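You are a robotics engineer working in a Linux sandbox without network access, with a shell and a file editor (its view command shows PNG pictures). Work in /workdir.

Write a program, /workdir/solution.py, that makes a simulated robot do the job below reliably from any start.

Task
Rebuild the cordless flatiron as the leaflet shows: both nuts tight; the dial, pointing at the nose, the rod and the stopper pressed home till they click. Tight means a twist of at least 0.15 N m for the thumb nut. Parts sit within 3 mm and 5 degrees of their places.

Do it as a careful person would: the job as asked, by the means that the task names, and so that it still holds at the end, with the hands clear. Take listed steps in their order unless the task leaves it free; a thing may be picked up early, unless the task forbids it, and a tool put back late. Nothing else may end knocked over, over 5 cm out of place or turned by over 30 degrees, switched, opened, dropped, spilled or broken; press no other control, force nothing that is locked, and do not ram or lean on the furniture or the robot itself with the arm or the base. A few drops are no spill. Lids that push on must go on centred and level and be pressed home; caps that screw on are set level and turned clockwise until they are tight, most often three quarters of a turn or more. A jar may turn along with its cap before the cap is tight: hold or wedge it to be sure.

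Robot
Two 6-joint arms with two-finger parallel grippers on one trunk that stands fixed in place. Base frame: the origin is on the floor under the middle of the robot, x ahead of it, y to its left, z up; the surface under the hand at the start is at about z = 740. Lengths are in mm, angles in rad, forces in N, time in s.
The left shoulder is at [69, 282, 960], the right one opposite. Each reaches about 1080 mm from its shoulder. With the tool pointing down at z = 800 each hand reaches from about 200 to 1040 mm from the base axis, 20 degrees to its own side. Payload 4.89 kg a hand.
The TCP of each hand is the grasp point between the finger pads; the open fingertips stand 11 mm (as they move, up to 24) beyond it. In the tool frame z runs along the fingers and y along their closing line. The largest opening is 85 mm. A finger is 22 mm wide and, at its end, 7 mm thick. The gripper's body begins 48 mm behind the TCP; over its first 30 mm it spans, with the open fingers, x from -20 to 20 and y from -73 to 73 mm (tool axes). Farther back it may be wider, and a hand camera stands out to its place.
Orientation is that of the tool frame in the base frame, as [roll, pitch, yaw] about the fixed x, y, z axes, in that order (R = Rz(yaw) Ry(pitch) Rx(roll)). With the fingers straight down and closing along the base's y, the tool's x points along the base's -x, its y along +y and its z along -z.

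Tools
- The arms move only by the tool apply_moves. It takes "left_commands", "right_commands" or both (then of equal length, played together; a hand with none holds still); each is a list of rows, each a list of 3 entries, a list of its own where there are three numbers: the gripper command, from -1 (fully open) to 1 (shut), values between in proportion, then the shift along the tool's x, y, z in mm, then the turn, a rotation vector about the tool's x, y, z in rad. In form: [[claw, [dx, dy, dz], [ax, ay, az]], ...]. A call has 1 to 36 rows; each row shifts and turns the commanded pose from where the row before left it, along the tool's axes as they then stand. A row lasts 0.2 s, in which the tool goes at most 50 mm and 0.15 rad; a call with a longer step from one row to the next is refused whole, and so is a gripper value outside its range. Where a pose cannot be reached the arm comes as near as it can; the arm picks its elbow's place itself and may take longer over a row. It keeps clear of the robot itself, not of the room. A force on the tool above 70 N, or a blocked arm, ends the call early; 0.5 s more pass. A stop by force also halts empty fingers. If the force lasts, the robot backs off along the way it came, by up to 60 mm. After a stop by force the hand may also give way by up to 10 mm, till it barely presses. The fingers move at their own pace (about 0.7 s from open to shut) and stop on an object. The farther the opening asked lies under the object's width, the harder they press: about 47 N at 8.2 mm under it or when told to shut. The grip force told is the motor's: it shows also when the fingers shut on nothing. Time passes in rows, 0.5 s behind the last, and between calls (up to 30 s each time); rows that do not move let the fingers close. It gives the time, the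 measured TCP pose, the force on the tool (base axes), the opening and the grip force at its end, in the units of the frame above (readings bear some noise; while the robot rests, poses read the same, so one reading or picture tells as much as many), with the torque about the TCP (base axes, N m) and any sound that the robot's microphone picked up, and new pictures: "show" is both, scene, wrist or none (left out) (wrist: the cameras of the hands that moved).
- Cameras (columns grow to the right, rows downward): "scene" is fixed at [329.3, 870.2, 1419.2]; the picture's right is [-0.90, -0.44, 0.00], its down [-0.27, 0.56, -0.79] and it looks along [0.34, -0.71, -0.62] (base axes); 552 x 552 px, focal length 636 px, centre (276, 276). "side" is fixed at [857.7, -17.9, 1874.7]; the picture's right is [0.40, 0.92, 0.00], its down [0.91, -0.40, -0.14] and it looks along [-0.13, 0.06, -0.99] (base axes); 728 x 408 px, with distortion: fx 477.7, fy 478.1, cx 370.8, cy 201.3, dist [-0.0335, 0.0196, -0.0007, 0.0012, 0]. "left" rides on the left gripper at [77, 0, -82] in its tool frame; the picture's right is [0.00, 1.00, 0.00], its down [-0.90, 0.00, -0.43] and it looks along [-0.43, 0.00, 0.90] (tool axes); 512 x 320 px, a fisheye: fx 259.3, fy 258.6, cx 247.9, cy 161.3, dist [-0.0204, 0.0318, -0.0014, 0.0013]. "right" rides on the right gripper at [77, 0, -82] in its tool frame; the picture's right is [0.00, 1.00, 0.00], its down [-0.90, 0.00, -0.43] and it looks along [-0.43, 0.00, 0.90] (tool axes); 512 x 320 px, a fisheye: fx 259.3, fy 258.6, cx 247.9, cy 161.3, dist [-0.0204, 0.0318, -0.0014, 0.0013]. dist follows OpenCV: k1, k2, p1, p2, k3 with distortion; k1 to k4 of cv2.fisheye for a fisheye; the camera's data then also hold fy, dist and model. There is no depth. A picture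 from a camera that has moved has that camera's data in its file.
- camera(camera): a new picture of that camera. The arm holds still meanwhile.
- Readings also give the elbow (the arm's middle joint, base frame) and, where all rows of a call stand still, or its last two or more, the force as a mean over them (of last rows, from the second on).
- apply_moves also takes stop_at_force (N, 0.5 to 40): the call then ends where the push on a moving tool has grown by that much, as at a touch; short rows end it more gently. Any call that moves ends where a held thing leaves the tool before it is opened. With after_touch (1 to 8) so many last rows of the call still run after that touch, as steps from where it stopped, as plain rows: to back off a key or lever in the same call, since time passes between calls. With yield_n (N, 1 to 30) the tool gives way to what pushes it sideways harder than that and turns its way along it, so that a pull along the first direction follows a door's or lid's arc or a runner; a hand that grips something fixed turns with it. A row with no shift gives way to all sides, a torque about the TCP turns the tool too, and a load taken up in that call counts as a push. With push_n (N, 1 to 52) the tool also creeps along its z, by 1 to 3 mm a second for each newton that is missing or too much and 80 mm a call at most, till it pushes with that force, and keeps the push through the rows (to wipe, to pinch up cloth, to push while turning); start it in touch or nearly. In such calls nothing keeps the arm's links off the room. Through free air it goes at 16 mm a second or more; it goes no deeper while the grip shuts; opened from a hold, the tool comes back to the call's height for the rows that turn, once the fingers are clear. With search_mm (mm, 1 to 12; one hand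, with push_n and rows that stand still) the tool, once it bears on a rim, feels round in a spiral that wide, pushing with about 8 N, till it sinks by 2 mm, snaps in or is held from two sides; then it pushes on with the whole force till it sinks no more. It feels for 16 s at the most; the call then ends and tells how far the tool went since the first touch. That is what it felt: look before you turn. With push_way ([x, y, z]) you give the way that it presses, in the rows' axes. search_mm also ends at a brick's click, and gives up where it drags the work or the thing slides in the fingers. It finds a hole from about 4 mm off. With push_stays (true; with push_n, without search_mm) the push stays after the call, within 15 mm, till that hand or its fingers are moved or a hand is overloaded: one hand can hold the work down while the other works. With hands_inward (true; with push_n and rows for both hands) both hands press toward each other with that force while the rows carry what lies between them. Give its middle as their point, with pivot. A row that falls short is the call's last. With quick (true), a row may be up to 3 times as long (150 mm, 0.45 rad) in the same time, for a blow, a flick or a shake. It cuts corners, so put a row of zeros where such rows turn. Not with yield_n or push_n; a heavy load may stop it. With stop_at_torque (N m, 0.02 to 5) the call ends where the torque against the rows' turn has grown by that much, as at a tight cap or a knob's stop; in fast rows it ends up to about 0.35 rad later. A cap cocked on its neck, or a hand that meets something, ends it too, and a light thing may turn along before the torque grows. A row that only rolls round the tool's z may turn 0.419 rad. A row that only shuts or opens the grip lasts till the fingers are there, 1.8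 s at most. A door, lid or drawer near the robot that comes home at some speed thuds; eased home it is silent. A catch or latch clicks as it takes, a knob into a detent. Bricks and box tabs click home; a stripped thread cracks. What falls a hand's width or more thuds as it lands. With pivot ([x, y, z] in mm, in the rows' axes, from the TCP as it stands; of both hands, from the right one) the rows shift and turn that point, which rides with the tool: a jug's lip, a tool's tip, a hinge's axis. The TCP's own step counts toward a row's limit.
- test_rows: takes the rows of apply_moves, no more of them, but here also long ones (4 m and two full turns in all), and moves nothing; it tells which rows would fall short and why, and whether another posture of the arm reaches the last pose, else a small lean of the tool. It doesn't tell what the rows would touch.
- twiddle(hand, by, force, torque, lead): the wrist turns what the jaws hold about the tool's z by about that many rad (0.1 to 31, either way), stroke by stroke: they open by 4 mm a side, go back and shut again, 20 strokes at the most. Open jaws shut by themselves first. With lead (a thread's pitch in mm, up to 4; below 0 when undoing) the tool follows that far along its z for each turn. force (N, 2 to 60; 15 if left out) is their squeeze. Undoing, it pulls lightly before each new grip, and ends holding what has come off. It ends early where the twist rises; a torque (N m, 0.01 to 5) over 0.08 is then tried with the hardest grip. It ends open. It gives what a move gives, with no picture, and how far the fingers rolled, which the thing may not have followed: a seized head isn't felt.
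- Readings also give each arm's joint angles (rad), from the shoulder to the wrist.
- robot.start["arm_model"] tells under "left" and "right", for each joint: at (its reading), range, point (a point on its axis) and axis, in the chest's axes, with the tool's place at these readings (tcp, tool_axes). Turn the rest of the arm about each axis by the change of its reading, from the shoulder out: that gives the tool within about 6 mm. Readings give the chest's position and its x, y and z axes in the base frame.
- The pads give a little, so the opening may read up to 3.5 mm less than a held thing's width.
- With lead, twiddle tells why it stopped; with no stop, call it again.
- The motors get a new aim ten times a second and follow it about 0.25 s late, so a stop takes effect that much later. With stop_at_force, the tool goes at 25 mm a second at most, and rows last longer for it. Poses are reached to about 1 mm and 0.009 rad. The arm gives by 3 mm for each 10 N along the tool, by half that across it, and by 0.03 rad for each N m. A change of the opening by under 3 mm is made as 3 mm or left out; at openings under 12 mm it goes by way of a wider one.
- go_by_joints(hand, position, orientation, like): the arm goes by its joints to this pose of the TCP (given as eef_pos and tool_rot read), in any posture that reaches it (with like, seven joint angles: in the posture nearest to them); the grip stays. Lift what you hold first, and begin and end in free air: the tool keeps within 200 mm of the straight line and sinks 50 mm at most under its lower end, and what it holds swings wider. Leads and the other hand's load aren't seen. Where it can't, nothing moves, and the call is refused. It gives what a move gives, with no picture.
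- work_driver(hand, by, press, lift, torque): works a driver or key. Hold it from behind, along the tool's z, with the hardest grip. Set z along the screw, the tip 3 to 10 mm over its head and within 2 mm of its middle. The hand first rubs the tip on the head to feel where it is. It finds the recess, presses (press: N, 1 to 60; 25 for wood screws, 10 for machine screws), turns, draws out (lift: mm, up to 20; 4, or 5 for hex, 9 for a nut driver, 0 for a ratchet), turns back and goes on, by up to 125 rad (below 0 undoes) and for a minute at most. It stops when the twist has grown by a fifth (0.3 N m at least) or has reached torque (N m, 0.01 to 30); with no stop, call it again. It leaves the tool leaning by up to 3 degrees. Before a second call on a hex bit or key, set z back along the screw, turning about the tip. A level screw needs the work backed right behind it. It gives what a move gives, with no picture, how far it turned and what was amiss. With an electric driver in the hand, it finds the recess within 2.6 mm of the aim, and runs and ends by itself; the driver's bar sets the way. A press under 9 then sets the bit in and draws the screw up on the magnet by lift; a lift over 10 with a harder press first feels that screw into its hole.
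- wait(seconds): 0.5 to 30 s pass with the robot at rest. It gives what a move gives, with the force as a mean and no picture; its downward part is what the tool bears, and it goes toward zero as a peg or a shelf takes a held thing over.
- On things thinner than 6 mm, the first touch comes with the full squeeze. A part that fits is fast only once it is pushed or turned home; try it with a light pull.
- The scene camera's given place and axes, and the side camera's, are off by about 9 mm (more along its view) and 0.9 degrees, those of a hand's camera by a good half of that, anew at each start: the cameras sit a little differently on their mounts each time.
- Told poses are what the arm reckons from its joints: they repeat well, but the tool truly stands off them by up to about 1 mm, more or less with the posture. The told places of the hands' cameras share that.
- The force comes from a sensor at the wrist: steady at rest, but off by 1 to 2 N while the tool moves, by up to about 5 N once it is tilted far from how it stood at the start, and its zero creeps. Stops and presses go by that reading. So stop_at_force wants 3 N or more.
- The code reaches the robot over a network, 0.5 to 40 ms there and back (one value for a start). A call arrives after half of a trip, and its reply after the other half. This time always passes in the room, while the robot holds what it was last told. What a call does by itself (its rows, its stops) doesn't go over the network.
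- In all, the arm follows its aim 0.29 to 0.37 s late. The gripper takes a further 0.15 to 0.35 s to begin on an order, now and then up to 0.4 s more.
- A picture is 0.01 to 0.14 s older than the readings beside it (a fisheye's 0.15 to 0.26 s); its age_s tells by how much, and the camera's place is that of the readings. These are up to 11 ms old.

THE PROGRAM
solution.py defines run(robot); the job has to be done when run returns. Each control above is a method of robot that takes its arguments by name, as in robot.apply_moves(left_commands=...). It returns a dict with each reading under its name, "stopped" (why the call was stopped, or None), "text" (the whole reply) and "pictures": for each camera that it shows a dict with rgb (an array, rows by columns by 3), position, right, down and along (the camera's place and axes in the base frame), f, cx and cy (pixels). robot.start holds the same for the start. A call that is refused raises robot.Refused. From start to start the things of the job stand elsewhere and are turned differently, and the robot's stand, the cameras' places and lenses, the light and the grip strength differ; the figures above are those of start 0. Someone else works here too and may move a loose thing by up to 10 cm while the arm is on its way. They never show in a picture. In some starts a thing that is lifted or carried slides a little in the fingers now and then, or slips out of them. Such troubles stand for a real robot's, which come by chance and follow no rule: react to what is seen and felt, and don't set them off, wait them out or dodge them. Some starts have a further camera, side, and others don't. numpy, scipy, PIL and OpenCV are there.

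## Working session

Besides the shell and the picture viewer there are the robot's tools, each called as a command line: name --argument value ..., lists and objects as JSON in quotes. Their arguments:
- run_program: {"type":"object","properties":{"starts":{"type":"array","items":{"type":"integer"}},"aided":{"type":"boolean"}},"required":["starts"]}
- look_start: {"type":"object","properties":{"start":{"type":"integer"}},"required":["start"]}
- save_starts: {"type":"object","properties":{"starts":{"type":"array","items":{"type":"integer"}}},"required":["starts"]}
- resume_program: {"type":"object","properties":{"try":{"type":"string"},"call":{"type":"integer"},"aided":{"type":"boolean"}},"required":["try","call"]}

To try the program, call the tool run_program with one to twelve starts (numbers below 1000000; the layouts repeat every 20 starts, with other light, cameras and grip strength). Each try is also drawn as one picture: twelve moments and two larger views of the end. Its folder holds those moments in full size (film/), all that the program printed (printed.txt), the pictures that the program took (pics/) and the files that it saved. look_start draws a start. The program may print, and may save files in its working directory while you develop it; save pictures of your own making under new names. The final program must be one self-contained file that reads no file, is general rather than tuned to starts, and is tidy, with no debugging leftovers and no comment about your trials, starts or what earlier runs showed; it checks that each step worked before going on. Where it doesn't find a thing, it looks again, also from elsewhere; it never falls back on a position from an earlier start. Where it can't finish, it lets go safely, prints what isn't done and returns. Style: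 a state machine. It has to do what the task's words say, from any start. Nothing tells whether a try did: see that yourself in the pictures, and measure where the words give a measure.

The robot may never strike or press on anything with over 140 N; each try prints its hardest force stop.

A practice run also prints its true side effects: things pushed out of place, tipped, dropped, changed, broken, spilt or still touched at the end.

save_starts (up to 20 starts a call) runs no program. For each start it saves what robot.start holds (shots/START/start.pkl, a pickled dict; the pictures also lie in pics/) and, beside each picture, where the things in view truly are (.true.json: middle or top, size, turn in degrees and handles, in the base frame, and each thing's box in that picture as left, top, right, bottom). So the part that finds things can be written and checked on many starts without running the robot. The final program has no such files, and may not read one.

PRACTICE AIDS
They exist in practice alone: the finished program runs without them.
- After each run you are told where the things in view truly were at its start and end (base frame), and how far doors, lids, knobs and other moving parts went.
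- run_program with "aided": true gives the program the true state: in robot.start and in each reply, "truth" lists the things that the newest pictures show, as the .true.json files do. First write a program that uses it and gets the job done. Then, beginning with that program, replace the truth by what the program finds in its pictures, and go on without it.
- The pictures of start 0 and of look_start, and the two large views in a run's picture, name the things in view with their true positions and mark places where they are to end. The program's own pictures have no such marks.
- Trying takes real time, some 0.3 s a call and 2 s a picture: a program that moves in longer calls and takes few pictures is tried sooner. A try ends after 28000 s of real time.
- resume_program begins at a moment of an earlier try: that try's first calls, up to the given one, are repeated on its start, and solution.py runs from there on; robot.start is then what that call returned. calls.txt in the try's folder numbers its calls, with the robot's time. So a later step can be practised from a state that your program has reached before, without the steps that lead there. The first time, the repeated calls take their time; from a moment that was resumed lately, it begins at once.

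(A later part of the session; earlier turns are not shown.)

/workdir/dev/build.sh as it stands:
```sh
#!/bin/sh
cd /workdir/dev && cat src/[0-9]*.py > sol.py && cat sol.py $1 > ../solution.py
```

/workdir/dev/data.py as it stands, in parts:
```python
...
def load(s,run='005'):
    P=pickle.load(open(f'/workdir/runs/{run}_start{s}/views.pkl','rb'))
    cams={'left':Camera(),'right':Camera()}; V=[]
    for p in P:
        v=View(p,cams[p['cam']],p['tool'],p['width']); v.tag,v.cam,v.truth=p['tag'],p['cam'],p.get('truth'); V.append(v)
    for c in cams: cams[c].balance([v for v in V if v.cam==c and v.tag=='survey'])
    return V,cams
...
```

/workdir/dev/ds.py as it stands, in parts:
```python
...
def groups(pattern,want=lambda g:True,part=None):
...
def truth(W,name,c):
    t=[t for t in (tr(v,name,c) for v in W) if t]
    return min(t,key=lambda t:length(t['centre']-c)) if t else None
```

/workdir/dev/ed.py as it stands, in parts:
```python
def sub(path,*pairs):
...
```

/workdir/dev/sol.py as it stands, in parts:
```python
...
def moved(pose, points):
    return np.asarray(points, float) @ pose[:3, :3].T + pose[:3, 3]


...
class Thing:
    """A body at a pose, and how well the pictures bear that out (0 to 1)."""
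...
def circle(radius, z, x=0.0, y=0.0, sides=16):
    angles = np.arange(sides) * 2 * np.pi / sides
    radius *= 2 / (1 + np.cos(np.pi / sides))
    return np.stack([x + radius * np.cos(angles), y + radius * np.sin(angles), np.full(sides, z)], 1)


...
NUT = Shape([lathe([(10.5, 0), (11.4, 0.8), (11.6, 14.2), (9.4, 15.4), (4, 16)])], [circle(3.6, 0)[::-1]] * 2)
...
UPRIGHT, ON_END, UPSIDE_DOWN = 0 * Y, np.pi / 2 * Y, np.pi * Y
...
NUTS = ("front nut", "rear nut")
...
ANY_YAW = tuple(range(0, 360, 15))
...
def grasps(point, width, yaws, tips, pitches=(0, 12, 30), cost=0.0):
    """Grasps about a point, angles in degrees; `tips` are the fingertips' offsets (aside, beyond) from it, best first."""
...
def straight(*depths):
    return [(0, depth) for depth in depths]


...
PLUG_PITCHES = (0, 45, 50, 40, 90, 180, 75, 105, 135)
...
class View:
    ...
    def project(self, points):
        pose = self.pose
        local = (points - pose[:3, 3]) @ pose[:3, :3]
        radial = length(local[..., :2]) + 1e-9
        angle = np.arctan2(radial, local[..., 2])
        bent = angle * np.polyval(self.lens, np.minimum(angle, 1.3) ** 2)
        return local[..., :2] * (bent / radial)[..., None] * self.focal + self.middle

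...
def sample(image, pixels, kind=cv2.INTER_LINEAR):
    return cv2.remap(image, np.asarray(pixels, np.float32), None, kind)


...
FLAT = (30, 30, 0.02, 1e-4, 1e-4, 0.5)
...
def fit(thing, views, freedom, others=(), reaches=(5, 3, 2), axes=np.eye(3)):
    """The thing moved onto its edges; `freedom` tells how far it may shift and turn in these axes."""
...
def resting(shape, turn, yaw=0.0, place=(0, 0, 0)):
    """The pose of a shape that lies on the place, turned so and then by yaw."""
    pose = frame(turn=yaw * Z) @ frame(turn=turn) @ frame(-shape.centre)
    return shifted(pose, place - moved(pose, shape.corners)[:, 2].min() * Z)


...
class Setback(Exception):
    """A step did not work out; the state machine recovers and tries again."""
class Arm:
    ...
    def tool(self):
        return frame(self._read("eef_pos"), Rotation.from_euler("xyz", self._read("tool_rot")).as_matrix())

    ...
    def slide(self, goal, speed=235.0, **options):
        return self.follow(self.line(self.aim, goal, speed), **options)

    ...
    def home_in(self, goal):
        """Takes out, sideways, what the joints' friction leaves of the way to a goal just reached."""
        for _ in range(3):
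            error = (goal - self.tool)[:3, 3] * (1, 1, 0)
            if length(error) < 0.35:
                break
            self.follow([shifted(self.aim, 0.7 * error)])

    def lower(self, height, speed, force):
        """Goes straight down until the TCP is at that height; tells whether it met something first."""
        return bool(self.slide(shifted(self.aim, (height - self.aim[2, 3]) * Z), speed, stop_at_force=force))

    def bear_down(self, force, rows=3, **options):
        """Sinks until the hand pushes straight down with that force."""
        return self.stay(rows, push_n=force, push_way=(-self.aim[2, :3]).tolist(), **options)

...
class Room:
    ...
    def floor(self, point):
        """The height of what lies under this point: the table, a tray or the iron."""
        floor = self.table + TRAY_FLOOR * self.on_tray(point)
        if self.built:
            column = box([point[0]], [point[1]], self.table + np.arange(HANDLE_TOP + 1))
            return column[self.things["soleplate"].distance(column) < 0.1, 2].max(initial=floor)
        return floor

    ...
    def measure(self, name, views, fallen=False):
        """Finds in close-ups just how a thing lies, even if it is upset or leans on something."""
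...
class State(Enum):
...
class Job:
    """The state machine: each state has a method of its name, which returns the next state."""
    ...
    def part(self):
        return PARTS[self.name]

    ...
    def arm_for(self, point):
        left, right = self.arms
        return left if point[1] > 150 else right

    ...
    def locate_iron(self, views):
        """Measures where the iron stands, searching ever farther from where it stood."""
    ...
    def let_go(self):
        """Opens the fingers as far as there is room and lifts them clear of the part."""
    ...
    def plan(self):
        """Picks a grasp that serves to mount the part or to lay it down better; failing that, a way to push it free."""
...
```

```bash
cd /workdir/dev; sed -n 95,168p src/20_models.py; cat ds.py; cat c3.py; cat n3.py; cat ed.py; ls ds | head -50
```

```text
BLUE = Paint((-0.26, 0.16, -0.15, 0.0), (0.22, 0.16, 1.0, 9))
ORANGE = Paint((0.64, -0.80, -0.6, 0.0), (0.26, 0.50, 1.1, 9))
YELLOW = Paint((0.23, -1.20, -0.2, 0.0), (0.16, 0.55, 1.0, 9))


UPRIGHT, ON_END, UPSIDE_DOWN = 0 * Y, np.pi / 2 * Y, np.pi * Y
ON_LEFT, ON_RIGHT = np.pi / 2 * X, -np.pi / 2 * X


@dataclass(frozen=True, eq=False)
class Kind:
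    """How a thing looks and lies.

    `period` is the turn about its z after which it looks the same, `rests` are the turns with which
    it is usually found lying, `upsets` those that take a fall.
    """
    shape: Shape
    paint: Paint
    chart_height: float
    period: float = 2 * np.pi
    rests: tuple = (UPRIGHT,)
    upsets: tuple = ()
    painted: float = 0.4
    loose: bool = True
    least: float = 0.35


TRAYS = ("tray", "other tray")
NUTS = ("front nut", "rear nut")
KINDS = {
    **dict.fromkeys(TRAYS, Kind(TRAY, FELT, 6, np.pi, loose=False, least=0.2)),
    "leaflet": Kind(LEAFLET, PRINT, 5, np.pi / 2, loose=False),
    "skirt": Kind(SKIRT, TEAL, 14, upsets=(178 * DEG * Y,)),
    "tank": Kind(TANK, BLUE, 25, upsets=(ON_END, ON_LEFT, ON_RIGHT, UPSIDE_DOWN)),
    "soleplate": Kind(SOLEPLATE, NEUTRAL, 8, loose=False),
    "handle": Kind(HANDLE, WHITE, 18, upsets=(ON_LEFT, ON_RIGHT, UPSIDE_DOWN), painted=0.3),
    "heel block": Kind(HEEL, WHITE, 40, np.pi, upsets=(ON_END, ON_LEFT, UPSIDE_DOWN), painted=0.3),
    "gasket": Kind(GASKET, ORANGE, 10, 0.0, (UPRIGHT, ON_END)),
    "rod": Kind(ROD, YELLOW, 13, 0.0, (84 * DEG * Y,), (UPSIDE_DOWN,)),
    **dict.fromkeys(NUTS, Kind(NUT, BLACK, 14, 0.0, upsets=(ON_END, UPSIDE_DOWN))),
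    "dial": Kind(DIAL, WHITE, 16, upsets=(ON_END, UPSIDE_DOWN), painted=0.07),
    "stopper": Kind(STOPPER, NEUTRAL, 18, 0.0, (92 * DEG * Y, UPSIDE_DOWN, UPRIGHT), least=0.18),
}


def fingertip(width):
    """How far the fingertips stand beyond the TCP at this opening."""
    return np.sqrt(57.5 ** 2 - (width / 2 - 5.5) ** 2) - 33


@lru_cache(maxsize=None)
def gripper_shape(width):
    """The hand in its tool frame, for an opening in whole mm."""
    tip, inner = fingertip(width), width / 2
    solids = [box((-20, 20), (-42, 42), (-100, -48)),
              lathe([(30, -92), (39, -110), (39, -200)], sides=12),
              box((-58, -32), (-18, 18), (-150, -78)),
              [(x, y, z) for x, z in ((83, -79), (62, -88), (104, -114), (83, -125)) for y in (-14, 14)],
              [(x, y, z) for x, z in ((72, -103), (72, -113), (38, -116), (38, -126)) for y in (-5, 5)]]
    for side in (1, -1):
        solids += [box((-11, 11), (side * inner, side * (inner + 7)), (tip - 39, tip)),
                   box((-8, 8), (side * inner, side * (inner + 13.5)), (tip - 39, tip - 7)),
                   np.concatenate([box((-14, 14), (side * (inner + 2), side * (inner + 15)), [tip - 39]),
                                   box((-14, 14), [side * (inner + 30)], [tip - 48]),
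                                   box((-19.5, 19.5), (side * 12, side * 72), [-84])])]
    return Shape(solids, spacing=5)


@lru_cache(maxsize=None)
def finger_shape(width):
    """The part of the hand that its own camera sees."""
    return Shape(gripper_shape(width).solids[:1] + gripper_shape(width).solids[5:])


from fr import *
def groups(pattern,want=lambda g:True,part=None):
    for i,f in enumerate(sorted(sum((glob.glob(f'/workdir/dev/ds/{p}.pkl') for p in pattern.split(',')),[]))):
        if part is not None and i%2!=part: continue
        D=pickle.load(open(f,'rb')); cams={}
        for c,(m,k) in D['cams'].items(): cams[c]=Camera(); cams[c].mount,cams[c].cast=m,k
        for g in D['groups']:
            if not want(g): continue
            room=Room(); room.top,room.bare=D['top'],D['bare'].copy(); room.right_wall,room.back_wall=D['walls']; room.built=g['built']
            room.things={n:Thing(FITTINGS_TRAY if ft else assembled(g['built']) if n=='soleplate' and g['built'] else KINDS[n].shape,T,sc) for n,(T,sc,ft) in g['things'].items() if n in KINDS}
            W=[]
            for p in g['views']:
                p=dict(p,rgb=cv2.imdecode(p['rgb'],-1)); v=View(p,cams[p['cam']],p['tool'],p['width']); v.p=p; v.truth=p['truth'] or []; W.append(v)
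            yield f.split('/')[-1][:-4]+f":{g['n']}",g,room,W
def truth(W,name,c):
    t=[t for t in (tr(v,name,c) for v in W) if t]
    return min(t,key=lambda t:length(t['centre']-c)) if t else None
import pickle,numpy as np
np.set_printoptions(precision=2,suppress=True,linewidth=170)
C={**pickle.load(open('c2_0.pkl','rb')),**pickle.load(open('c2_1.pkl','rb'))}
for st in('calibrate','search','find'):
    T=[];F=[]
    for tag,cs in C.items():
        if not cs or cs[0]['state']!=st: continue
        t=[c for c in cs if c['err']<5 and c['tilt']<20]
        if t: T.append(max(t,key=lambda c:c['score']))
        for r in range(6):
            f=[c for c in cs if c['err']>25 and c['rank']==r]
            if f: F.append(max(f,key=lambda c:c['score']))
    print(st,len(T),len(F))
    for k in('score','sup','strength','scan','ag','agmin','share','mins','vis','pen'):
        print(f'  {k:9}T',np.percentile([c[k] for c in T],[0,3,10,50]),' F',np.percentile([c[k] for c in F],[25,50,90,97,100]))
    print('  col',np.percentile([c['col'] for c in T],[0,50,100],axis=0).T.round(2).tolist())
    S=[c for c in F if c['share']>.75 and c['pen']>-4 and c['vis']>.5]; print('  survivors',len(S))
    for c in sorted(S,key=lambda c:-c['ag'])[:7]: print('    ',c['tag'],c['pose'][:3,3].round(),{k:round(float(c[k]),2) for k in('score','strength','ag','agmin','share','vis','pen')},len(c['chosen']),c['col'])
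    for c in sorted(T,key=lambda c:c['ag'])[:4]: print('   T',c['tag'],{k:round(float(c[k]),2) for k in('score','strength','ag','agmin','share','vis','pen')},len(c['chosen']))
from fr import *
class R: start=pickle.load(open('/workdir/shots/8/start.pkl','rb')); Refused=KeyError
ims=[]
def show(j,v,name):
    t0=time.time(); j.step=Step(); j.to_do=[name]; th=j.room.things[name]
    try: st=j.plan()
    except Setback as e: print(name,th.centre,e); return
    if st is State.NUDGE:
        a,b=j.step.push; print(name,th.centre,'nudge',(b-a)[:3,3],'h',round(a[2,3]-fingertip(0)-th.corners[:,2].min(),1),f'{time.time()-t0:.0f}s',end=' -> ')
        th.pose=shifted(th.pose,(b-a)[:3,3]*.9); j.step=Step(); st=j.plan(); print(st.name,j.step.purpose.name)
    else: print(name,th.centre,j.step.purpose.name,j.step.grasp.pitch,round(j.step.grasp.cost,1),leeway(j.room,j.arm,grasping_tool(th,j.step.grasp),j.step.grasp.width,(name,))[1],f'{time.time()-t0:.0f}s')
for s in (109,111):
    for room,name,W in pairs(10,s):
        if name=='stopper': break
    room.bare|=room.on_tray(GRID); room.measure(name,W)
    j=Job(R); j.room=room; j.arm.partner.aim=j.arm.partner.rest; show(j,W[0],name)
tray=[t for t in room.trays if t.shape is FITTINGS_TRAY][0]
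for name,rest,spots in (('stopper',92*DEG*Y,[(108,-137,45),(60,-64,0),(60,-56,0),(86,-30,90),(135,0,90),(138,0,0),(97,-100,0),(60,-132,90)]),('gasket',UPRIGHT,[(107,-137,0),(60,-64,0),(87,-30,0),(136.5,0,0),(97,-100,0),(60,-132,0)]),('dial',UPRIGHT,[(97,-128,0),(97,-30,0),(146,0,0)]),('rod',84*DEG*Y,[(60,-64,0),(86,-30,90),(135,0,90),(109,0,90)])):
    room.things.pop('stopper',None);room.things.pop('rod',None)
    for x,y,yaw in spots:
        p=moved(tray.pose,(x,y,0)); p[2]=room.floor(p); P=resting(KINDS[name].shape,rest,yaw_of(tray.pose)+yaw*DEG,p)
        room.things[name]=Thing(KINDS[name].shape,P if KINDS[name].period else unrolled(P),.7); print((x,y,yaw),end=' '); show(j,W[0],name); room.things.pop(name)
def sub(path,*pairs):
    p='/workdir/dev/'+(path if '.' in path else 'src/'+[f for f in __import__('os').listdir('/workdir/dev/src') if f.startswith(path)][0]); s=open(p).read()
    for a,b in zip(pairs[::2],pairs[1::2]):
        if isinstance(a,tuple):
            i=s.index(a[0]); j=s.index(a[1],i+1) if a[1] else len(s); assert s.count(a[0])==1,a; s=s[:i]+b+s[j:]
        else:
            assert s.count(a)==1,(s.count(a),a); s=s.replace(a,b)
    open(p,'w').write(s)
10_101.pkl
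10_104.pkl
10_109.pkl
10_111.pkl
10_202.pkl
10_210.pkl
10_214.pkl
10_215.pkl
10_216.pkl
10_217.pkl
10_218.pkl
10_219.pkl
11_300.pkl
11_301.pkl
11_302.pkl
11_303.pkl
11_304.pkl
11_305.pkl
11_306.pkl
11_307.pkl
11_308.pkl
11_309.pkl
11_310.pkl
11_311.pkl
9_100.pkl
9_103.pkl
9_104.pkl
9_105.pkl
9_106.pkl
9_107.pkl
9_108.pkl
9_109.pkl
9_112.pkl
9_113.pkl
```

```bash
cd /workdir/dev; cat c1.py c2.py; cat fr.py; cat pl.py; sed -n 78,95p src/20_models.py; cat lg.py z4.py
```

```text
from ds import *
name='stopper'; out=[]
for tag,g,room,W in groups('*',lambda g:g['state']=='calibrate' or (g['name']==name and g['state']!='check'),int(sys.argv[1])):
    kind=KINDS[name]; W=W[-6:]
    near=room.things[name].centre if g['state']=='find' and name in room.things else None
    poses,known=rest_poses(kind,kind.rests),room.others(name,*TRAYS)
    allowed=room.top&(near is None or length((GRID-near)[...,:2])<130)
    places=list(itertools.islice(blobs(room.traces(name,W),kind.shape,poses,allowed),6))
    for rank,(place,strength,suited) in enumerate(places):
        suited=[shifted(p,place+room.floor(place)*Z) for p in suited]
        chosen=best_views(W,Thing(kind.shape,suited[0]),known)
        for guess in scan(chosen,kind.shape,suited,13,5) if chosen else []:
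            t=fit(guess,chosen,FLAT,known); T=truth(W,name,t.centre)
            out.append(dict(tag=tag,state=g['state'],rank=rank,strength=strength,pose=t.pose,score=t.score,scan=guess.score,chosen=[W.index(v) for v in chosen],err=length(t.centre-T['centre']) if T else 999,tilt=abs(np.arccos(np.clip(t.pose[2,2],-1,1))/DEG-T['tilt']) if T else 99,true=T and T['centre']))
pickle.dump(out,open(f'c1_{sys.argv[1]}.pkl','wb'))
from ds import *
import collections
name='stopper'; C=collections.defaultdict(list)
for c in pickle.load(open(f'c1_{sys.argv[1]}.pkl','rb')): C[c['tag']].append(c)
for tag,g,room,W in groups('*',lambda g:g['state']=='calibrate' or (g['name']==name and g['state']!='check'),int(sys.argv[1])):
    W=W[-6:]; others=room.others(name); LK=[v.likeness(NEUTRAL) for v in W]
    for c in C[tag]:
        t=Thing(STOPPER,c['pose']); ch=[W[i] for i in c['chosen']]
        skin=moved(t.pose,t.shape.skin); c['pen']=min(o.distance(skin).min() for o in others)
        core=t.centre+.6*(skin-t.centre); sh=[];vis=[];ag=[];lum=[]
        for i in c['chosen']:
            v=W[i]; ok=v.shows(core,others); vis.append(ok.mean())
            if ok.sum()>3:
                px=v.project(core[ok])[None]; sh.append(sample(LK[i],px).mean()); lum.append(sample(v.colours,px)[0].mean(0))
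            ag.append(agreement(v,t,np.zeros((1,3)))[0])
        c.update(share=np.mean(sh) if sh else 0,mins=min(sh,default=0),vis=np.mean(vis),ag=np.mean(ag),agmin=min(ag),col=np.mean(lum,0) if lum else np.zeros(4),sup=support(t,ch,others))
pickle.dump(C,open(f'c2_{sys.argv[1]}.pkl','wb'))
# replays the close-up finds of recorded runs: fr.py run:start ... [name]
from sv import *
import time
TN={'soleplate':'soleplate','skirt':'iron skirt','tank':'water tank','heel block':'heel block','handle':'iron handle','dial':'thermostat dial','gasket':'steam gasket','front nut':'thumb nut','rear nut':'thumb nut','rod':'anti-scale rod','stopper':'filler stopper'}
def tr(v,name,c):
    t=[t for t in v.truth if t['name']==TN[name]]
    return min(t,key=lambda t:length(t['centre']-c)) if t else None
def pairs(run,s,state='find'):
    V,ov,cams=survey(run,s); room=Room(); room.map_table(ov)
    for c in cams: cams[c].mount=[v for v in V if v.p['cam']==c][-1].p['mount']
    L=[(int(l[1:l.index(']')]),l) for l in open(glob.glob(f'/workdir/runs/{run:03d}_start{s}/log.txt')[0]) if l.startswith('[')]
    for (a,l),(b,_) in itertools.pairwise(L):
        W=[v for v in V if a<v.p['n']<=b and v.p['state']==state][-2:]
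        if len(W)==2 and W[0].p['name'] in W[0].things:
            room.things=dict(W[0].things); room.built=W[0].p['built']; yield room,W[0].p['name'],W
if __name__=='__main__':
    names=[a for a in sys.argv[1:] if ':' not in a and a!='F']
    for a in sys.argv[1:]:
        if ':' not in a: continue
        run,ss=a.split(':')
        for s in ss.split(','):
            out=[]
            for room,name,W in pairs(int(run),int(s)):
                if names and not any(n in name for n in names): continue
                c=room.things[name].centre; t=tr(W[1],name,c) or tr(W[0],name,c); before=dict(room.things); t0=time.time()
                room.refresh(W,name); ch=[(n,room.things[n].centre.round(),round(float(room.things[n].score),2)) if n in room.things else n for n in before if n not in room.things or gap(before[n].pose,room.things[n].pose)[0]>8]
                ok=room.measure(name,W,'F' in sys.argv); e=room.things.get(name); t=(tr(W[1],name,e.centre) or t) if ok else t
                bad=(not ok and t and length(t['centre']-c)<100) or (ok and (not t or length(e.centre-t['centre'])>3 or abs(np.arccos(np.clip(e.pose[2,2],-1,1))/DEG-t['tilt'])>6))
                out.append(f"{name[:4]} {e.score if ok else 0:.2f}"+(f" [n{W[1].p['n']} BAD true {t and (t['centre'],t['tilt'])} est {ok and (e.centre.round().tolist(),round(np.arccos(np.clip(e.pose[2,2],-1,1))/DEG))}]" if bad else '')+(f' chg{ch}' if ch else ''))
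            print(s,'; '.join(out[:16]),flush=True)
# plans for every rest of every part
from fr import *
class R: start=pickle.load(open('/workdir/shots/8/start.pkl','rb')); Refused=KeyError
for room,name,W in pairs(9,108):
    if name=='gasket': break
j=Job(R); j.room=room; j.arm.partner.aim=j.arm.partner.rest; base=dict(room.things)
for name in sys.argv[1:] or ('gasket','front nut','heel block','tank','rod'):
    k=KINDS[name]
    for rest in k.rests+k.upsets+(UPSIDE_DOWN,)*(name=='gasket'):
        out=[]
        for yaw in (0,70,140,210,280):
            room.things=dict(base); P=resting(k.shape,rest,yaw*DEG,np.array([540,-200,740.])); room.things[name]=Thing(k.shape,P if k.period else unrolled(P),.7); j.to_do=[name]; j.step=Step(); t0=time.time()
            try:
                st=j.plan()
                if st is State.NUDGE: out.append('NUDGE'); continue
                st=j.step.purpose; g=j.step.grasp; j.arm.load=Thing(k.shape,inverse(g.pose)); th=room.things.pop(name)
                T=j.release_pose(j.staging_goals() if st is State.SET_DOWN else [j.seat_goals()])@j.arm.load.pose
                out.append(f"{st.name[0]} p{g.pitch} w{g.width:.0f} ->tilt{np.arccos(np.clip(T[2,2],-1,1))/DEG:.0f} h{moved(T,k.shape.corners)[:,2].min()-740:.0f} self{gripper_shape(round(g.width+8)).distance(moved(j.arm.load.pose,k.shape.skin)).min():.0f} {time.time()-t0:.0f}s")
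            except Setback as e: out.append(str(e)[:20])
            j.arm.load=None
        print(name,(rest/DEG).round(),' | '.join(out),flush=True)
SEARCH_PATCH = Shape([lathe([(radius, 0), (radius, 1)]) for radius in (40, 110)], spacing=30)


@dataclass(frozen=True)
class Paint:
    """A colour as `View.colours` gives it, and how far it may stray."""
    colour: tuple
    spread: tuple


WOOD = Paint((0.19, -0.36, 0.0, 0.0), (0.11, 0.20, 1.0, 9))
NEUTRAL = Paint((0.02, -0.06, -0.1, 0.0), (0.10, 0.16, 1.0, 9))
FELT = Paint((0.01, -0.05, -0.28, 0.0), (0.10, 0.16, 0.3, 9))
PRINT = Paint((-0.30, -0.02, 0.0, 0.0), (0.70, 0.22, 2.5, 9))
WHITE = Paint((0.02, -0.08, 0.3, 0.65), (0.11, 0.17, 1.0, 0.45))
BLACK = Paint((0.02, -0.06, -1.2, -0.85), (0.15, 0.20, 1.1, 0.6))
TEAL = Paint((-0.90, -0.04, -0.15, 0.0), (0.50, 0.20, 1.0, 9))
BLUE = Paint((-0.26, 0.16, -0.15, 0.0), (0.22, 0.16, 1.0, 9))
import sys,re,glob
run=int(sys.argv[1])
for a in sys.argv[2:]:
    s,r=a.split(':'); lo,hi=map(int,r.split('-')); n=0; print('==',s)
    for l in open(glob.glob(f'/workdir/runs/{run:03d}_start{s}/log.txt')[0]):
        m=re.match(r'\s*\[(\d+)\]',l)
        if m: n=int(m.group(1))
        if lo<=n<=hi: print(l.rstrip()[:200])
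from rv import *
# zoom on the load in given views: run start:n,n ...
import os
ims=[]
for a in sys.argv[2:]:
    s,ns=a.split(':'); V=runviews(sys.argv[1],s)
    for r in ns.split(','):
        lo,hi=(list(map(int,r.split('-')))*2)[:2]
        for n,v in V.items():
            if lo<=n<=hi:
                t=v.load or v.things.get(v.p['name'])
                if t is None: continue
                c=v.project(t.centre); h=max(12,int(t.shape.radius*v.scale(t.centre)*float(os.environ.get("K",1.3)))); k=300/(2*h)
                M=np.float32([[k,0,150-k*c[0]],[0,k,150-k*c[1]]]); im=cv2.warpAffine((255*(v.rgb/255.)**.7).astype(np.uint8),M,(300,300),flags=cv2.INTER_CUBIC)
                cv2.putText(im,f"{s}:{n} {v.p['state']}",(3,14),0,.5,(0,255,0),1,cv2.LINE_AA); ims.append(im)
sheet(ims,min(5,len(ims)))
```

```bash
cd /workdir/dev; cp -r src src_011; export OMP_NUM_THREADS=1 OPENBLAS_NUM_THREADS=1
python - <<'E'
from ed import sub
sub('25','''SLANTED_TIPS, PLUG_PITCHES)
                    + grasps((0, 0, 10.5)''','''SLANTED_TIPS, PLUG_PITCHES)
                    + grasps((0, 0, 15.5), 18, ANY_YAW, straight(0, -1.5), (45, 50, 40), cost=4)
                    + grasps((0, 0, 10.5)''')
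sub('70',('''        arm.slide(above, 30)
        arm.home_in(above)
        arm.clicked''','''        self.let_go()
        return State.CHECK

    def press'''),'''        arm.slide(above, 30)
        arm.home_in(above)
        arm.clicked, seated = False, tool[2, 3]
        for height, speed in ((max(travel - 7, 2), 6), (2, 25)):
            self.confirm_hold()
            if arm.aim[2, 3] > seated + height + 1 and arm.lower(seated + height, speed, 9):
                break
        self.confirm_hold()
        arm.bear_down(7)
        if self.holding and arm.tool[2, 3] > seated + part.slack:
            arm.bear_down(12, search_mm=4)
            self.confirm_hold()
            arm.bear_down(7)
        self.confirm_hold()
        if arm.tool[2, 3] > seated + part.slack:
            self.step.second_go = first_go
            raise Setback(f"the {self.name} did not go down into its place")
''','''    # ---- moving and looking
''','''    def confirm_hold(self):
        if not self.holding:
            raise Setback(f"the {self.name} has slipped out of the fingers")

    # ---- moving and looking
''','''            self.locate_iron(step.close_ups)
            seen =''','''            with suppress(Setback):
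                self.locate_iron(step.close_ups)
            seen =''','''        arm.lower(tool[2, 3] + 2, 15, 5)
        arm.bear_down(4)
''','''        arm.lower(tool[2, 3] + 2, 15, 5)
        self.confirm_hold()
        arm.bear_down(4)
''')
E
sh build.sh drop.py; cat > n4.py <<'E'
from ds import *
class R: start=pickle.load(open('/workdir/shots/8/start.pkl','rb')); Refused=KeyError
seen=set()
for tag,g,room,W in groups('11_30[0-4]',lambda g:g['state']=='find' and g['name'] in('stopper','rod') and g['name'] in g['things']):
    name=g['name']
    if (tag[:6],name) in seen: continue
    seen.add((tag[:6],name)); t0=time.time()
    if not room.measure(name,W[-2:]): print(tag,'none'); continue
    j=Job(R); j.room=room; j.to_do=[name]; j.arm=j.arm_for(room.things[name].centre); j.arm.partner.aim=j.arm.partner.rest
    st=j.plan(); print(tag,name,st,j.step.purpose,j.step.grasp and (j.step.grasp.pitch,j.step.grasp.cost),round(time.time()-t0))
E
python n4.py
```

```text
11_301:653 stopper State.GRIP State.MOUNT (-40, 6.1000000000000005) 2
11_301:885 rod State.GRIP State.MOUNT (-45, 3.5) 1
11_302:612 stopper State.GRIP State.MOUNT (-40, 6.1000000000000005) 2
11_302:835 rod State.GRIP State.SET_DOWN (-90, 4.7) 1
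11_304:566 stopper State.GRIP State.SET_DOWN (-135, 2.0) 2
11_304:791 rod State.GRIP State.MOUNT (-45, 3.5) 1
```

```bash
cd /workdir/dev; python lg.py 11 303:625-700 | cut -c1-170; K=3 python z4.py 11 303:600-680
```

```text
== 303
    [626]  z 808.3 F [-0.5 -0.1 -1.9] w 36.0 g 0.0
    [631] {'stop_at_force': 7} z 766.6 F [-0.6 -0.4 -1.1] w 36.0 g 0.0
    [632]  z 766.6 F [-0.6 -0.6 -0.9] w 24.0 g 42.0
[633] t=1209 cpu=121 SET_DOWN rear nut r
    [635] {'stop_at_force': 5} z 767.5 F [ 2.6 -0.6  1.2] w 24.0 g 42.2
    [636] {'push_n': 4} z 766.3 F [ 2.7 -0.6  1.1] w 24.0 g 41.9
    [637]  z 766.3 F [ 2.6 -0.5  1.3] w 41.6 g 0.0
    [639]  z 826.2 F [ 2.4 -0.3  0.7] w 85.2 g 0.1
[639] t=1220 cpu=121 FIND rear nut r
  found [ 519.9 -240.7  748. ] yaw 0.0 tilt 0.0 score 0.85 err [-0.1 -0.7 -3. ] true yaw -176.0 tilt 180
[643] t=1225 cpu=122 PLAN rear nut r
  plan MOUNT pitch 0 cost 0.0 yaw 0.0 lee 0
[643] t=1225 cpu=122 GRIP rear nut r
    [646]  z 800.3 F [0.1 1.1 0. ] w 42.0 g 0.0
    [648] {'stop_at_force': 7} z 766.9 F [ 0.5  0.  -0.4] w 42.0 g 0.0
    [649]  z 766.9 F [ 0.4  0.1 -0.2] w 24.0 g 48.4
[650] t=1235 cpu=122 MOUNT rear nut r
  load [-0.5  0.  -0.3] r [-0.1  0.1  0.6] 0.84 err [-1.4  0.1  0.2] true yaw -151.0 tilt 180
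  load [-0.5  0.  -0.3] r [-0.1  0.1  0.6] 0.84 err [-0.8 -0.  -0. ] true yaw -151.0 tilt 180
  iron [552.9   1.2 740. ] -0.95 0.63 err [ 0.9  0.4 -0. ] true yaw -1.0 tilt 0
  load [-0.5  0.  -0.3] r [-0.1  0.1  0.6] 0.84 err [-0.8 -0.1  0.4] true yaw -151.0 tilt 180
  iron [552.8   1.2 740. ] -0.98 0.64 err [ 0.8  0.3 -0. ] true yaw -1.0 tilt 0
    [661] {'stop_at_force': 9} z 876.8 F [0.9 0.5 0.2] w 24.0 g 48.3 stopped in row 11:
    [662] {'push_n': 7} z 876.8 F [-0.9 -0.6  8.8] w 24.0 g 48.2
    [663] {'push_n': 12, 'search_mm': 4} z 877.0 F [2.  1.6 6.7] w 24.0 g 49.0 the right tool went since the first touch: [-0.2, -0.7, 0.0]
    [664] {'push_n': 7} z 877.0 F [1.7 1.3 6.5] w 24.0 g 48.4
  SETBACK mount the rear nut did not go down into its place
[664] t=1267 cpu=122 RECOVER rear nut r
[665] t=1268 cpu=122 MOUNT rear nut r
  load [-0.5  0.1 -0.3] r [-0.1  0.1  1.1] 0.84 err [-0.9  0.4 -0. ] true yaw -151.0 tilt 180
  load [-0.5  0.1 -0.3] r [-0.1  0.1  1.1] 0.84 err [-1.1  0.7  0.4] true yaw -151.0 tilt 180
  iron [552.6   0.8 740. ] -0.91 0.63 err [ 0.6  0.  -0. ] true yaw -1.0 tilt 0
  load [-0.5  0.1 -0.3] r [-0.1  0.1  1.1] 0.84 err [-1.4  0.3 -0.1] true yaw -150.0 tilt 180
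  iron [552.6   0.7 740. ] -0.97 0.64 err [ 0.6 -0.2 -0. ] true yaw -1.0 tilt 0
    [676] {'stop_at_force': 9} z 876.9 F [0.5 0.  0.5] w 24.0 g 48.3 stopped in row 10:
    [677] {'push_n': 7} z 876.9 F [-0.9 -0.6  7.9] w 24.0 g 47.9
    [678] {'push_n': 12, 'search_mm': 4} z 876.9 F [1.1 3.1 6.6] w 24.0 g 48.1 the right tool went since the first touch: [0.0, 0.1, 0.0]
    [679] {'push_n': 7} z 876.9 F [-0.5  1.8  6.2] w 24.0 g 48.6
  SETBACK mount the rear nut did not go down into its place
[679] t=1300 cpu=123 RECOVER rear nut r
[680] t=1301 cpu=123 SET_DOWN rear nut r
    [682] {'stop_at_force': 5} z 767.9 F [ 0.5  0.4 -0.3] w 24.0 g 47.9
    [683] {'push_n': 4} z 767.2 F [-1.2  0.4  5.1] w 24.0 g 48.2
    [684]  z 767.1 F [-0.1  0.8 -0.2] w 41.6 g 0.0
    [686]  z 804.9 F [ 0.  0. -1.] w 85.2 g 0.0
[686] t=1312 cpu=123 FIND rear nut r
  found [ 519.  -241.8  748. ] yaw -0.0 tilt 0.0 score 0.8 err [1.  0.2 0. ] true yaw -179.0 tilt 180
[690] t=1316 cpu=124 PLAN rear nut r
  plan MOUNT pitch 0 cost 0.0 yaw -0.0 lee 0
[690] t=1316 cpu=124 GRIP rear nut r
    [693]  z 801.3 F [ 0.2  0.9 -0.7] w 42.0 g 0.1
    [698] {'stop_at_force': 7} z 767.1 F [ 0.6  0.9 -0.2] w 42.0 g 0.0
    [699]  z 767.1 F [0.6 0.7 0.1] w 23.6 g 48.4
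[700] t=1330 cpu=124 MOUNT rear nut r
  load [-0.6  0.1 -0.1] r [ 0.2  0.2 -1. ] 0.82 err [-1.2  0.  -0.3] true yaw -142.0 tilt 180
  load [-0.6  0.1 -0.1] r [ 0.2  0.2 -1. ] 0.82 err [-1.2  0.   0.6] true yaw -142.0 tilt 180
  iron [552.8   0.8 740. ] -0.93 0.62 err [ 0.8  0.  -0. ] true yaw -1.0 tilt 0
  load [-0.6  0.1 -0.1] r [ 0.2  0.2 -1. ] 0.82 err [-1.2 -0.4  0.1] true yaw -142.0 tilt 180
  iron [552.8   1.  740. ] -0.89 0.64 err [ 0.8  0.2 -0. ] true yaw -1.0 tilt 0
```

View /workdir/m.png

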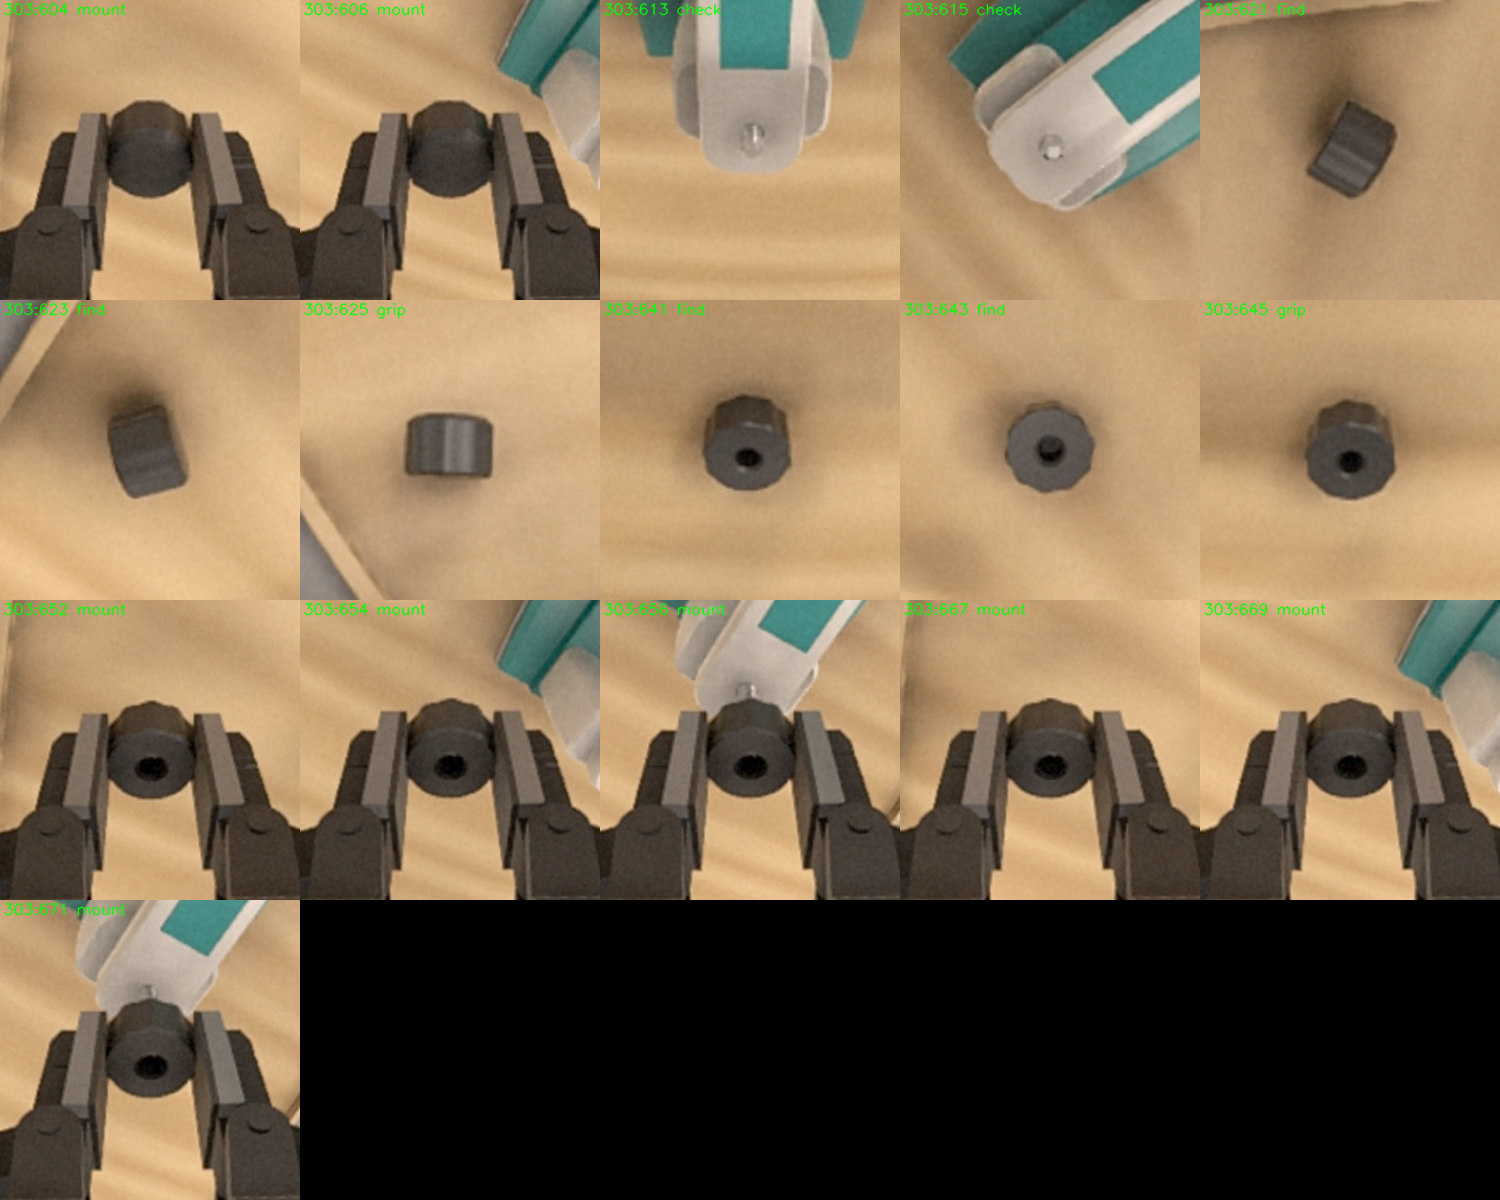

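```bash
cd /workdir/dev; sed -n 1,77p src/20_models.py; python lg.py 11 303:590-626 | cut -c1-170
```

```text
# --------------------------------------------------------------------------
# Shapes.  A part's z is up as it sits in the iron, with 0 at its underside;
# its x runs from the nose to the heel, with 0 at the (front) hole.
# --------------------------------------------------------------------------

NOZZLE_X, SPINDLE_X, REAR_X, FILLER_X = 28.0, 87.0, 147.0, -32.0
STUD_TOP, NOZZLE_TOP, SPINDLE_TOP = 110.0, 46.0, 40.0
SOLE_RIM, SOLE_TOP, SKIRT_TOP, SHELF_TOP, TANK_TOP, HANDLE_TOP = 8.0, 10.0, 30.0, 57.6, 85.0, 101.0
SOLE_WIDTHS = np.array([0.8, 14.6, 25.2, 33.4, 41.0, 46.2, 50.3, 52.8, 53.6, 53.2, 51.7, 49.0, 45.4])


def sole_outline(nose, heel, scale=1.0):
    return list(zip(np.linspace(nose, heel, len(SOLE_WIDTHS)), scale * SOLE_WIDTHS))


def pin(radius, foot, top, x, y=0.0):
    return lathe([(radius, foot), (radius, top - 0.9 * radius), (0.5 * radius, top)], x, y, sides=12)


SOLEPLATE = Shape(
    [mirrored((0, sole_outline(-72, 168)), (SOLE_RIM, sole_outline(-72, 168))),
     pin(3, SOLE_TOP, STUD_TOP, 0), pin(3, SOLE_TOP, STUD_TOP, REAR_X),
     pin(3.8, SOLE_TOP, NOZZLE_TOP, NOZZLE_X), pin(3, SOLE_TOP, SPINDLE_TOP, SPINDLE_X)],
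    spacing=4)

SKIRT = Shape(
    [mirrored((0, sole_outline(-71, 167.5, 0.99)), (5.8, sole_outline(-71, 167.5, 0.98)),
              (9.3, sole_outline(-64, 166.5, 0.875))),
     mirrored(*[(z, [(-50.4, 10.2), (-15, 26.2), (165.2, 26.4)]) for z in (9.3, 20)]),
     pin(2.5, 20, 27, REAR_X, 16), pin(2.5, 20, 27, REAR_X, -16)],
    [*bore(3.3, 20), circle(4.3, 20, NOZZLE_X), circle(11.5, 0, NOZZLE_X)[::-1],
     *bore(3.8, 20, SPINDLE_X), *bore(3.3, 20, REAR_X)],
    spacing=4)

TANK = Shape(
    [mirrored((0, [(-49, 10.4), (-15, 26), (44, 26)]), (26.8, [(-48.3, 10), (-15, 26), (44, 26)]),
              (28.6, [(-46.6, 8), (-15, 25), (44, 25)])),
     mirrored((28.6, [(-17.6, 23.6), (44, 23.6)]), (50, [(-16.4, 21.5), (41.6, 21.5)]),
              (55, [(-15.2, 18.6), (41, 18.6)]))],
    [*bore(3.3, 55), *bore(5.4, 55, NOZZLE_X), circle(6.1, 28.6, FILLER_X)],
    spacing=3)

HEEL = Shape(
    [mirrored((0, rounded(-17, 17, 26, 6.5)), (52.4, rounded(-15.9, 15.9, 24.5, 7)),
              (55, rounded(-14.5, 14.5, 23, 5.6)))],
    [*bore(3.3, 55), circle(2.9, 0, 0, 16)[::-1], circle(2.9, 0, 0, -16)[::-1]], spacing=3)

HANDLE = Shape(
    [mirrored((0, rounded(-14.7, 161.7, 13, 9)), (3.5, rounded(-16.3, 163.3, 15, 9.5)),
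              (13.5, rounded(-16.2, 163.2, 15, 9.5)), (16, rounded(-15, 162, 14, 9)))],
    [*bore(3.3, 16), *bore(5.3, 16, NOZZLE_X), *bore(3.3, 16, REAR_X), rectangle((49.7, 126.2), (-9, 9), 16.6)],
    spacing=3)

GASKET = Shape([lathe([(10.9, 0), (10.9, 9.5)])], bore(4.3, 9.5))
POINTER = [(-18.4, 0, 12.7), (2.2, -7.4, 12.7), (2.2, 7.4, 12.7)]
DIAL = Shape([lathe([(20.1, 0), (19.8, 11), (19, 12.5)], sides=32)],
             [POINTER, circle(3.6, 0)[::-1]] * 4)  # the crisp marks outweigh the knurled rim
NUT = Shape([lathe([(10.5, 0), (11.4, 0.8), (11.6, 14.2), (9.4, 15.4), (4, 16)])], [circle(3.6, 0)[::-1]] * 2)
ROD = Shape([lathe([(2.6, 0), (4.9, 1.5), (5, 40.2)]), lathe([(8.6, 40.2), (9, 41.2), (8.8, 58.6), (7.3, 60)])])
STOPPER = Shape([lathe([(4.6, 0), (5.6, 1.2), (6.3, 8.2)]), lathe([(7.4, 8.2), (9, 9.2), (9, 21), (6.4, 22.8)])],
                spacing=1.5)

TRAY_FLOOR = 6.0
TRAY_WALLS = [box((-125, 125), (-155, 155), (0, TRAY_FLOOR)),
              box((-125, -119), (-155, 155), (0, 11)), box((119, 125), (-155, 155), (0, 11)),
              box((-125, 125), (-155, -149), (0, 11)), box((-125, 125), (149, 155), (0, 11))]
FELT_BORDER = rectangle((-118.7, 118.7), (-148.7, 148.7), TRAY_FLOOR)
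TRAY = Shape(TRAY_WALLS, [FELT_BORDER], spacing=8)
FITTINGS_TRAY = Shape(
    TRAY_WALLS + [box((44, 76), (-116, -84), (TRAY_FLOOR, 18)), box((45, 75), (-45, -15), (TRAY_FLOOR, 26))],
    [FELT_BORDER, circle(6.2, 18, 60, -100), circle(5.5, 26, 60, -30)], spacing=8)

LEAFLET = Shape(
    [mirrored((0, [(0, 210), (193, 210)]), (265, [(141, 210)]))],
    [moved(frame(turn=-62 * DEG * Y), rectangle((0, 300), (-210, 210), 0))], spacing=12)

TURNING_HAND = Shape([lathe([(28, 0), (55, 50), (108, 100), (108, 155), (65, 330)], sides=12)], spacing=20)
== 303
[592] t=1157 cpu=118 PLAN rear nut r
  plan MOUNT pitch 0 cost 0.0 yaw 0.0 lee 0
[592] t=1157 cpu=118 GRIP rear nut r
    [595]  z 800.2 F [ 0.4  0.9 -0.7] w 41.2 g 0.0
    [600] {'stop_at_force': 7} z 766.2 F [-0.2 -0.4 -1. ] w 41.2 g 0.1
    [601]  z 766.3 F [ 0.2  0.1 -0.5] w 23.6 g 39.8
[602] t=1170 cpu=118 MOUNT rear nut r
  load [ 0.5  0.1 -0.9] r [ 0.2  0.1 -3.4] 0.89 err [-0.1  0.1 -0. ] true yaw 11.0 tilt 0
  load [ 0.4  0.  -0.9] r [ 0.2  0.1 -4.8] 0.9 err [ 0.4 -0.3 -0.3] true yaw 11.0 tilt 0
  iron [552.8   0.5 740. ] -0.91 0.61 err [ 0.8 -0.3 -0. ] true yaw -1.0 tilt 0
    [607]  z 889.7 F [ 0.6 -0.2 -0.3] w 29.6 g 0.1 heard: thud
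    [608]  z 889.7 F [ 0.5  0.3 -0.4] w 14.4 g 0.0
  SETBACK mount the right arm stopped on its way: DROPPED at [148.  -0. 150.]
[608] t=1176 cpu=119 RECOVER rear nut r
    [609]  z 889.7 F [ 0.7  0.2 -0.4] w 41.6 g 0.1
    [611]  z 929.6 F [ 0.2  0.4 -1.5] w 85.2 g 0.1
[611] t=1181 cpu=119 CHECK rear nut r
  iron [552.5   0.7 740. ] -0.79 0.74 err [ 0.5  0.1 -0. ] true yaw -1.0 tilt 0
  seated [ 0.9 -1.   0.6] r[-0.  -0.  -2.5] 0.16 err [148.5  -3.3   0.5] true yaw 102.0 tilt 0
  SETBACK check the rear nut does not show on the iron
[615] t=1186 cpu=119 RECOVER rear nut r
[615] t=1186 cpu=119 FIND rear nut r
  SETBACK find (missing)
[615] t=1186 cpu=119 SEARCH rear nut r
[619] t=1190 cpu=120 FIND rear nut r
  found [ 672.2 -183.6  751.7] yaw 161.62 tilt 90.0 score 0.6 err [ 1.2  0.4 -0.3] true yaw -111.0 tilt 90
[623] t=1194 cpu=120 PLAN rear nut r
  plan SET_DOWN pitch -45 cost 3.0 yaw -18.38 lee 1
[623] t=1194 cpu=121 GRIP rear nut r
    [626]  z 808.3 F [-0.5 -0.1 -1.9] w 36.0 g 0.0
```

```bash
cd /workdir/dev; export OMP_NUM_THREADS=1 OPENBLAS_NUM_THREADS=1; cat > c4.py <<'E'
import pickle,numpy as np
np.set_printoptions(precision=2,suppress=True,linewidth=170)
C={**pickle.load(open('c2_0.pkl','rb')),**pickle.load(open('c2_1.pkl','rb'))}
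ok=lambda c:c['share']>.6 and c['pen']>-4 and c['vis']>.5
for nm,f in dict(sup=lambda c:c['score'],now=lambda c:c['score']*min(1,c['strength']/.4),mean=lambda c:(c['score']+c['ag'])/2,mean_s=lambda c:(c['score']+c['ag'])/2*min(1,c['strength']/.4)**.5,mean_n=lambda c:(c['score']+c['ag'])/2*min(1,.4+.3*len(c['chosen'])),mean_ns=lambda c:(c['score']+c['ag'])/2*min(1,.4+.3*len(c['chosen']))*min(1,c['strength']/.25),min=lambda c:min(c['score'],c['ag'])).items():
  for st in('calibrate','search','find'):
    T=[];F=[]
    for tag,cs in C.items():
        if not cs or cs[0]['state']!=st: continue
        t=[f(c) for c in cs if c['err']<5 and c['tilt']<20 and ok(c)]
        if t: T.append(max(t))
        t=[f(c) for c in cs if c['err']>25 and ok(c)]
        if t: F.append(max(t))
    print(f'{nm:8}{st:10}',len(T),np.sort(T)[:7],len(F),np.sort(F)[::-1][:7])
E
python c4.py
cat > h1.py <<'E'
from ds import *
R={0:[],180:[]}
for tag,g,room,W in groups('11_*,10_*',lambda g:g['state']=='find' and g['name'] in NUTS and g['name'] in g['things']):
    name=g['name']; T=truth(W,name,room.things[name].centre)
    if not T or T['tilt'] not in R: continue
    t=fit(Thing(NUT,resting(NUT,UPRIGHT,0,np.array([*T['centre'][:2],room.floor(np.array(T['centre'],float))]))),W,FLAT)
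    for v in W:
        p=fit(t,[v],FLAT).pose
        l=sample(v.rgb.sum(2,dtype=np.float32),v.project(moved(p,[circle(r,16,sides=24) for r in (1.5,6.5)]))).mean(1)
        R[T['tilt']].append(l[0]/l[1])
for k in R: print(k,len(R[k]),np.percentile(R[k],[0,5,50,95,100]).round(2).tolist())
E
python h1.py
```

```text
sup     calibrate  34 [0.22 0.26 0.28 0.3  0.31 0.34 0.35] 68 [0.5  0.45 0.44 0.37 0.37 0.3  0.29]
sup     search     5 [0.33 0.35 0.37 0.57 0.64] 10 [0.35 0.31 0.29 0.28 0.28 0.25 0.2 ]
sup     find       83 [0.21 0.23 0.24 0.24 0.25 0.25 0.26] 84 [0.35 0.34 0.32 0.31 0.31 0.31 0.31]
now     calibrate  34 [0.22 0.23 0.24 0.28 0.3  0.34 0.35] 68 [0.46 0.44 0.37 0.37 0.32 0.3  0.29]
now     search     5 [0.33 0.35 0.36 0.57 0.64] 10 [0.28 0.28 0.27 0.25 0.22 0.21 0.2 ]
now     find       83 [0.19 0.2  0.21 0.24 0.25 0.25 0.26] 84 [0.35 0.31 0.29 0.28 0.27 0.27 0.27]
mean    calibrate  34 [0.19 0.24 0.24 0.25 0.26 0.27 0.28] 68 [0.34 0.31 0.29 0.27 0.26 0.24 0.24]
mean    search     5 [0.29 0.3  0.31 0.48 0.57] 10 [0.28 0.25 0.23 0.23 0.22 0.22 0.17]
mean    find       83 [0.22 0.22 0.22 0.22 0.23 0.23 0.24] 84 [0.28 0.27 0.26 0.25 0.25 0.25 0.24]
mean_s  calibrate  34 [0.19 0.2  0.24 0.24 0.26 0.27 0.28] 68 [0.3  0.29 0.27 0.26 0.24 0.24 0.23]
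mean_s  search     5 [0.29 0.3  0.31 0.48 0.57] 10 [0.23 0.23 0.23 0.22 0.17 0.17 0.15]
mean_s  find       83 [0.19 0.2  0.22 0.22 0.23 0.23 0.24] 84 [0.28 0.25 0.25 0.25 0.24 0.23 0.23]
mean_n  calibrate  34 [0.19 0.24 0.24 0.25 0.26 0.27 0.28] 68 [0.26 0.24 0.24 0.22 0.22 0.21 0.2 ]
mean_n  search     5 [0.29 0.3  0.31 0.48 0.57] 10 [0.23 0.22 0.2  0.18 0.16 0.15 0.14]
mean_n  find       83 [0.22 0.22 0.22 0.22 0.23 0.23 0.24] 84 [0.25 0.25 0.24 0.23 0.22 0.22 0.21]
mean_ns calibrate  34 [0.19 0.24 0.24 0.24 0.26 0.27 0.28] 68 [0.26 0.24 0.22 0.22 0.2  0.2  0.19]
mean_ns search     5 [0.29 0.3  0.31 0.48 0.57] 10 [0.23 0.2  0.18 0.16 0.15 0.14 0.14]
mean_ns find       83 [0.22 0.22 0.22 0.22 0.23 0.23 0.24] 84 [0.25 0.24 0.22 0.21 0.21 0.21 0.2 ]
min     calibrate  34 [0.16 0.17 0.19 0.2  0.2  0.21 0.22] 68 [0.23 0.23 0.21 0.19 0.18 0.18 0.18]
min     search     5 [0.24 0.27 0.29 0.4  0.49] 10 [0.21 0.21 0.21 0.2  0.19 0.17 0.15]
min     find       83 [0.19 0.2  0.21 0.21 0.21 0.22 0.22] 84 [0.24 0.23 0.23 0.22 0.22 0.22 0.21]
0 126 [0.78, 0.93, 0.99, 1.06, 1.08]
180 4 [0.02, 0.04, 0.19, 0.34, 0.36]
```

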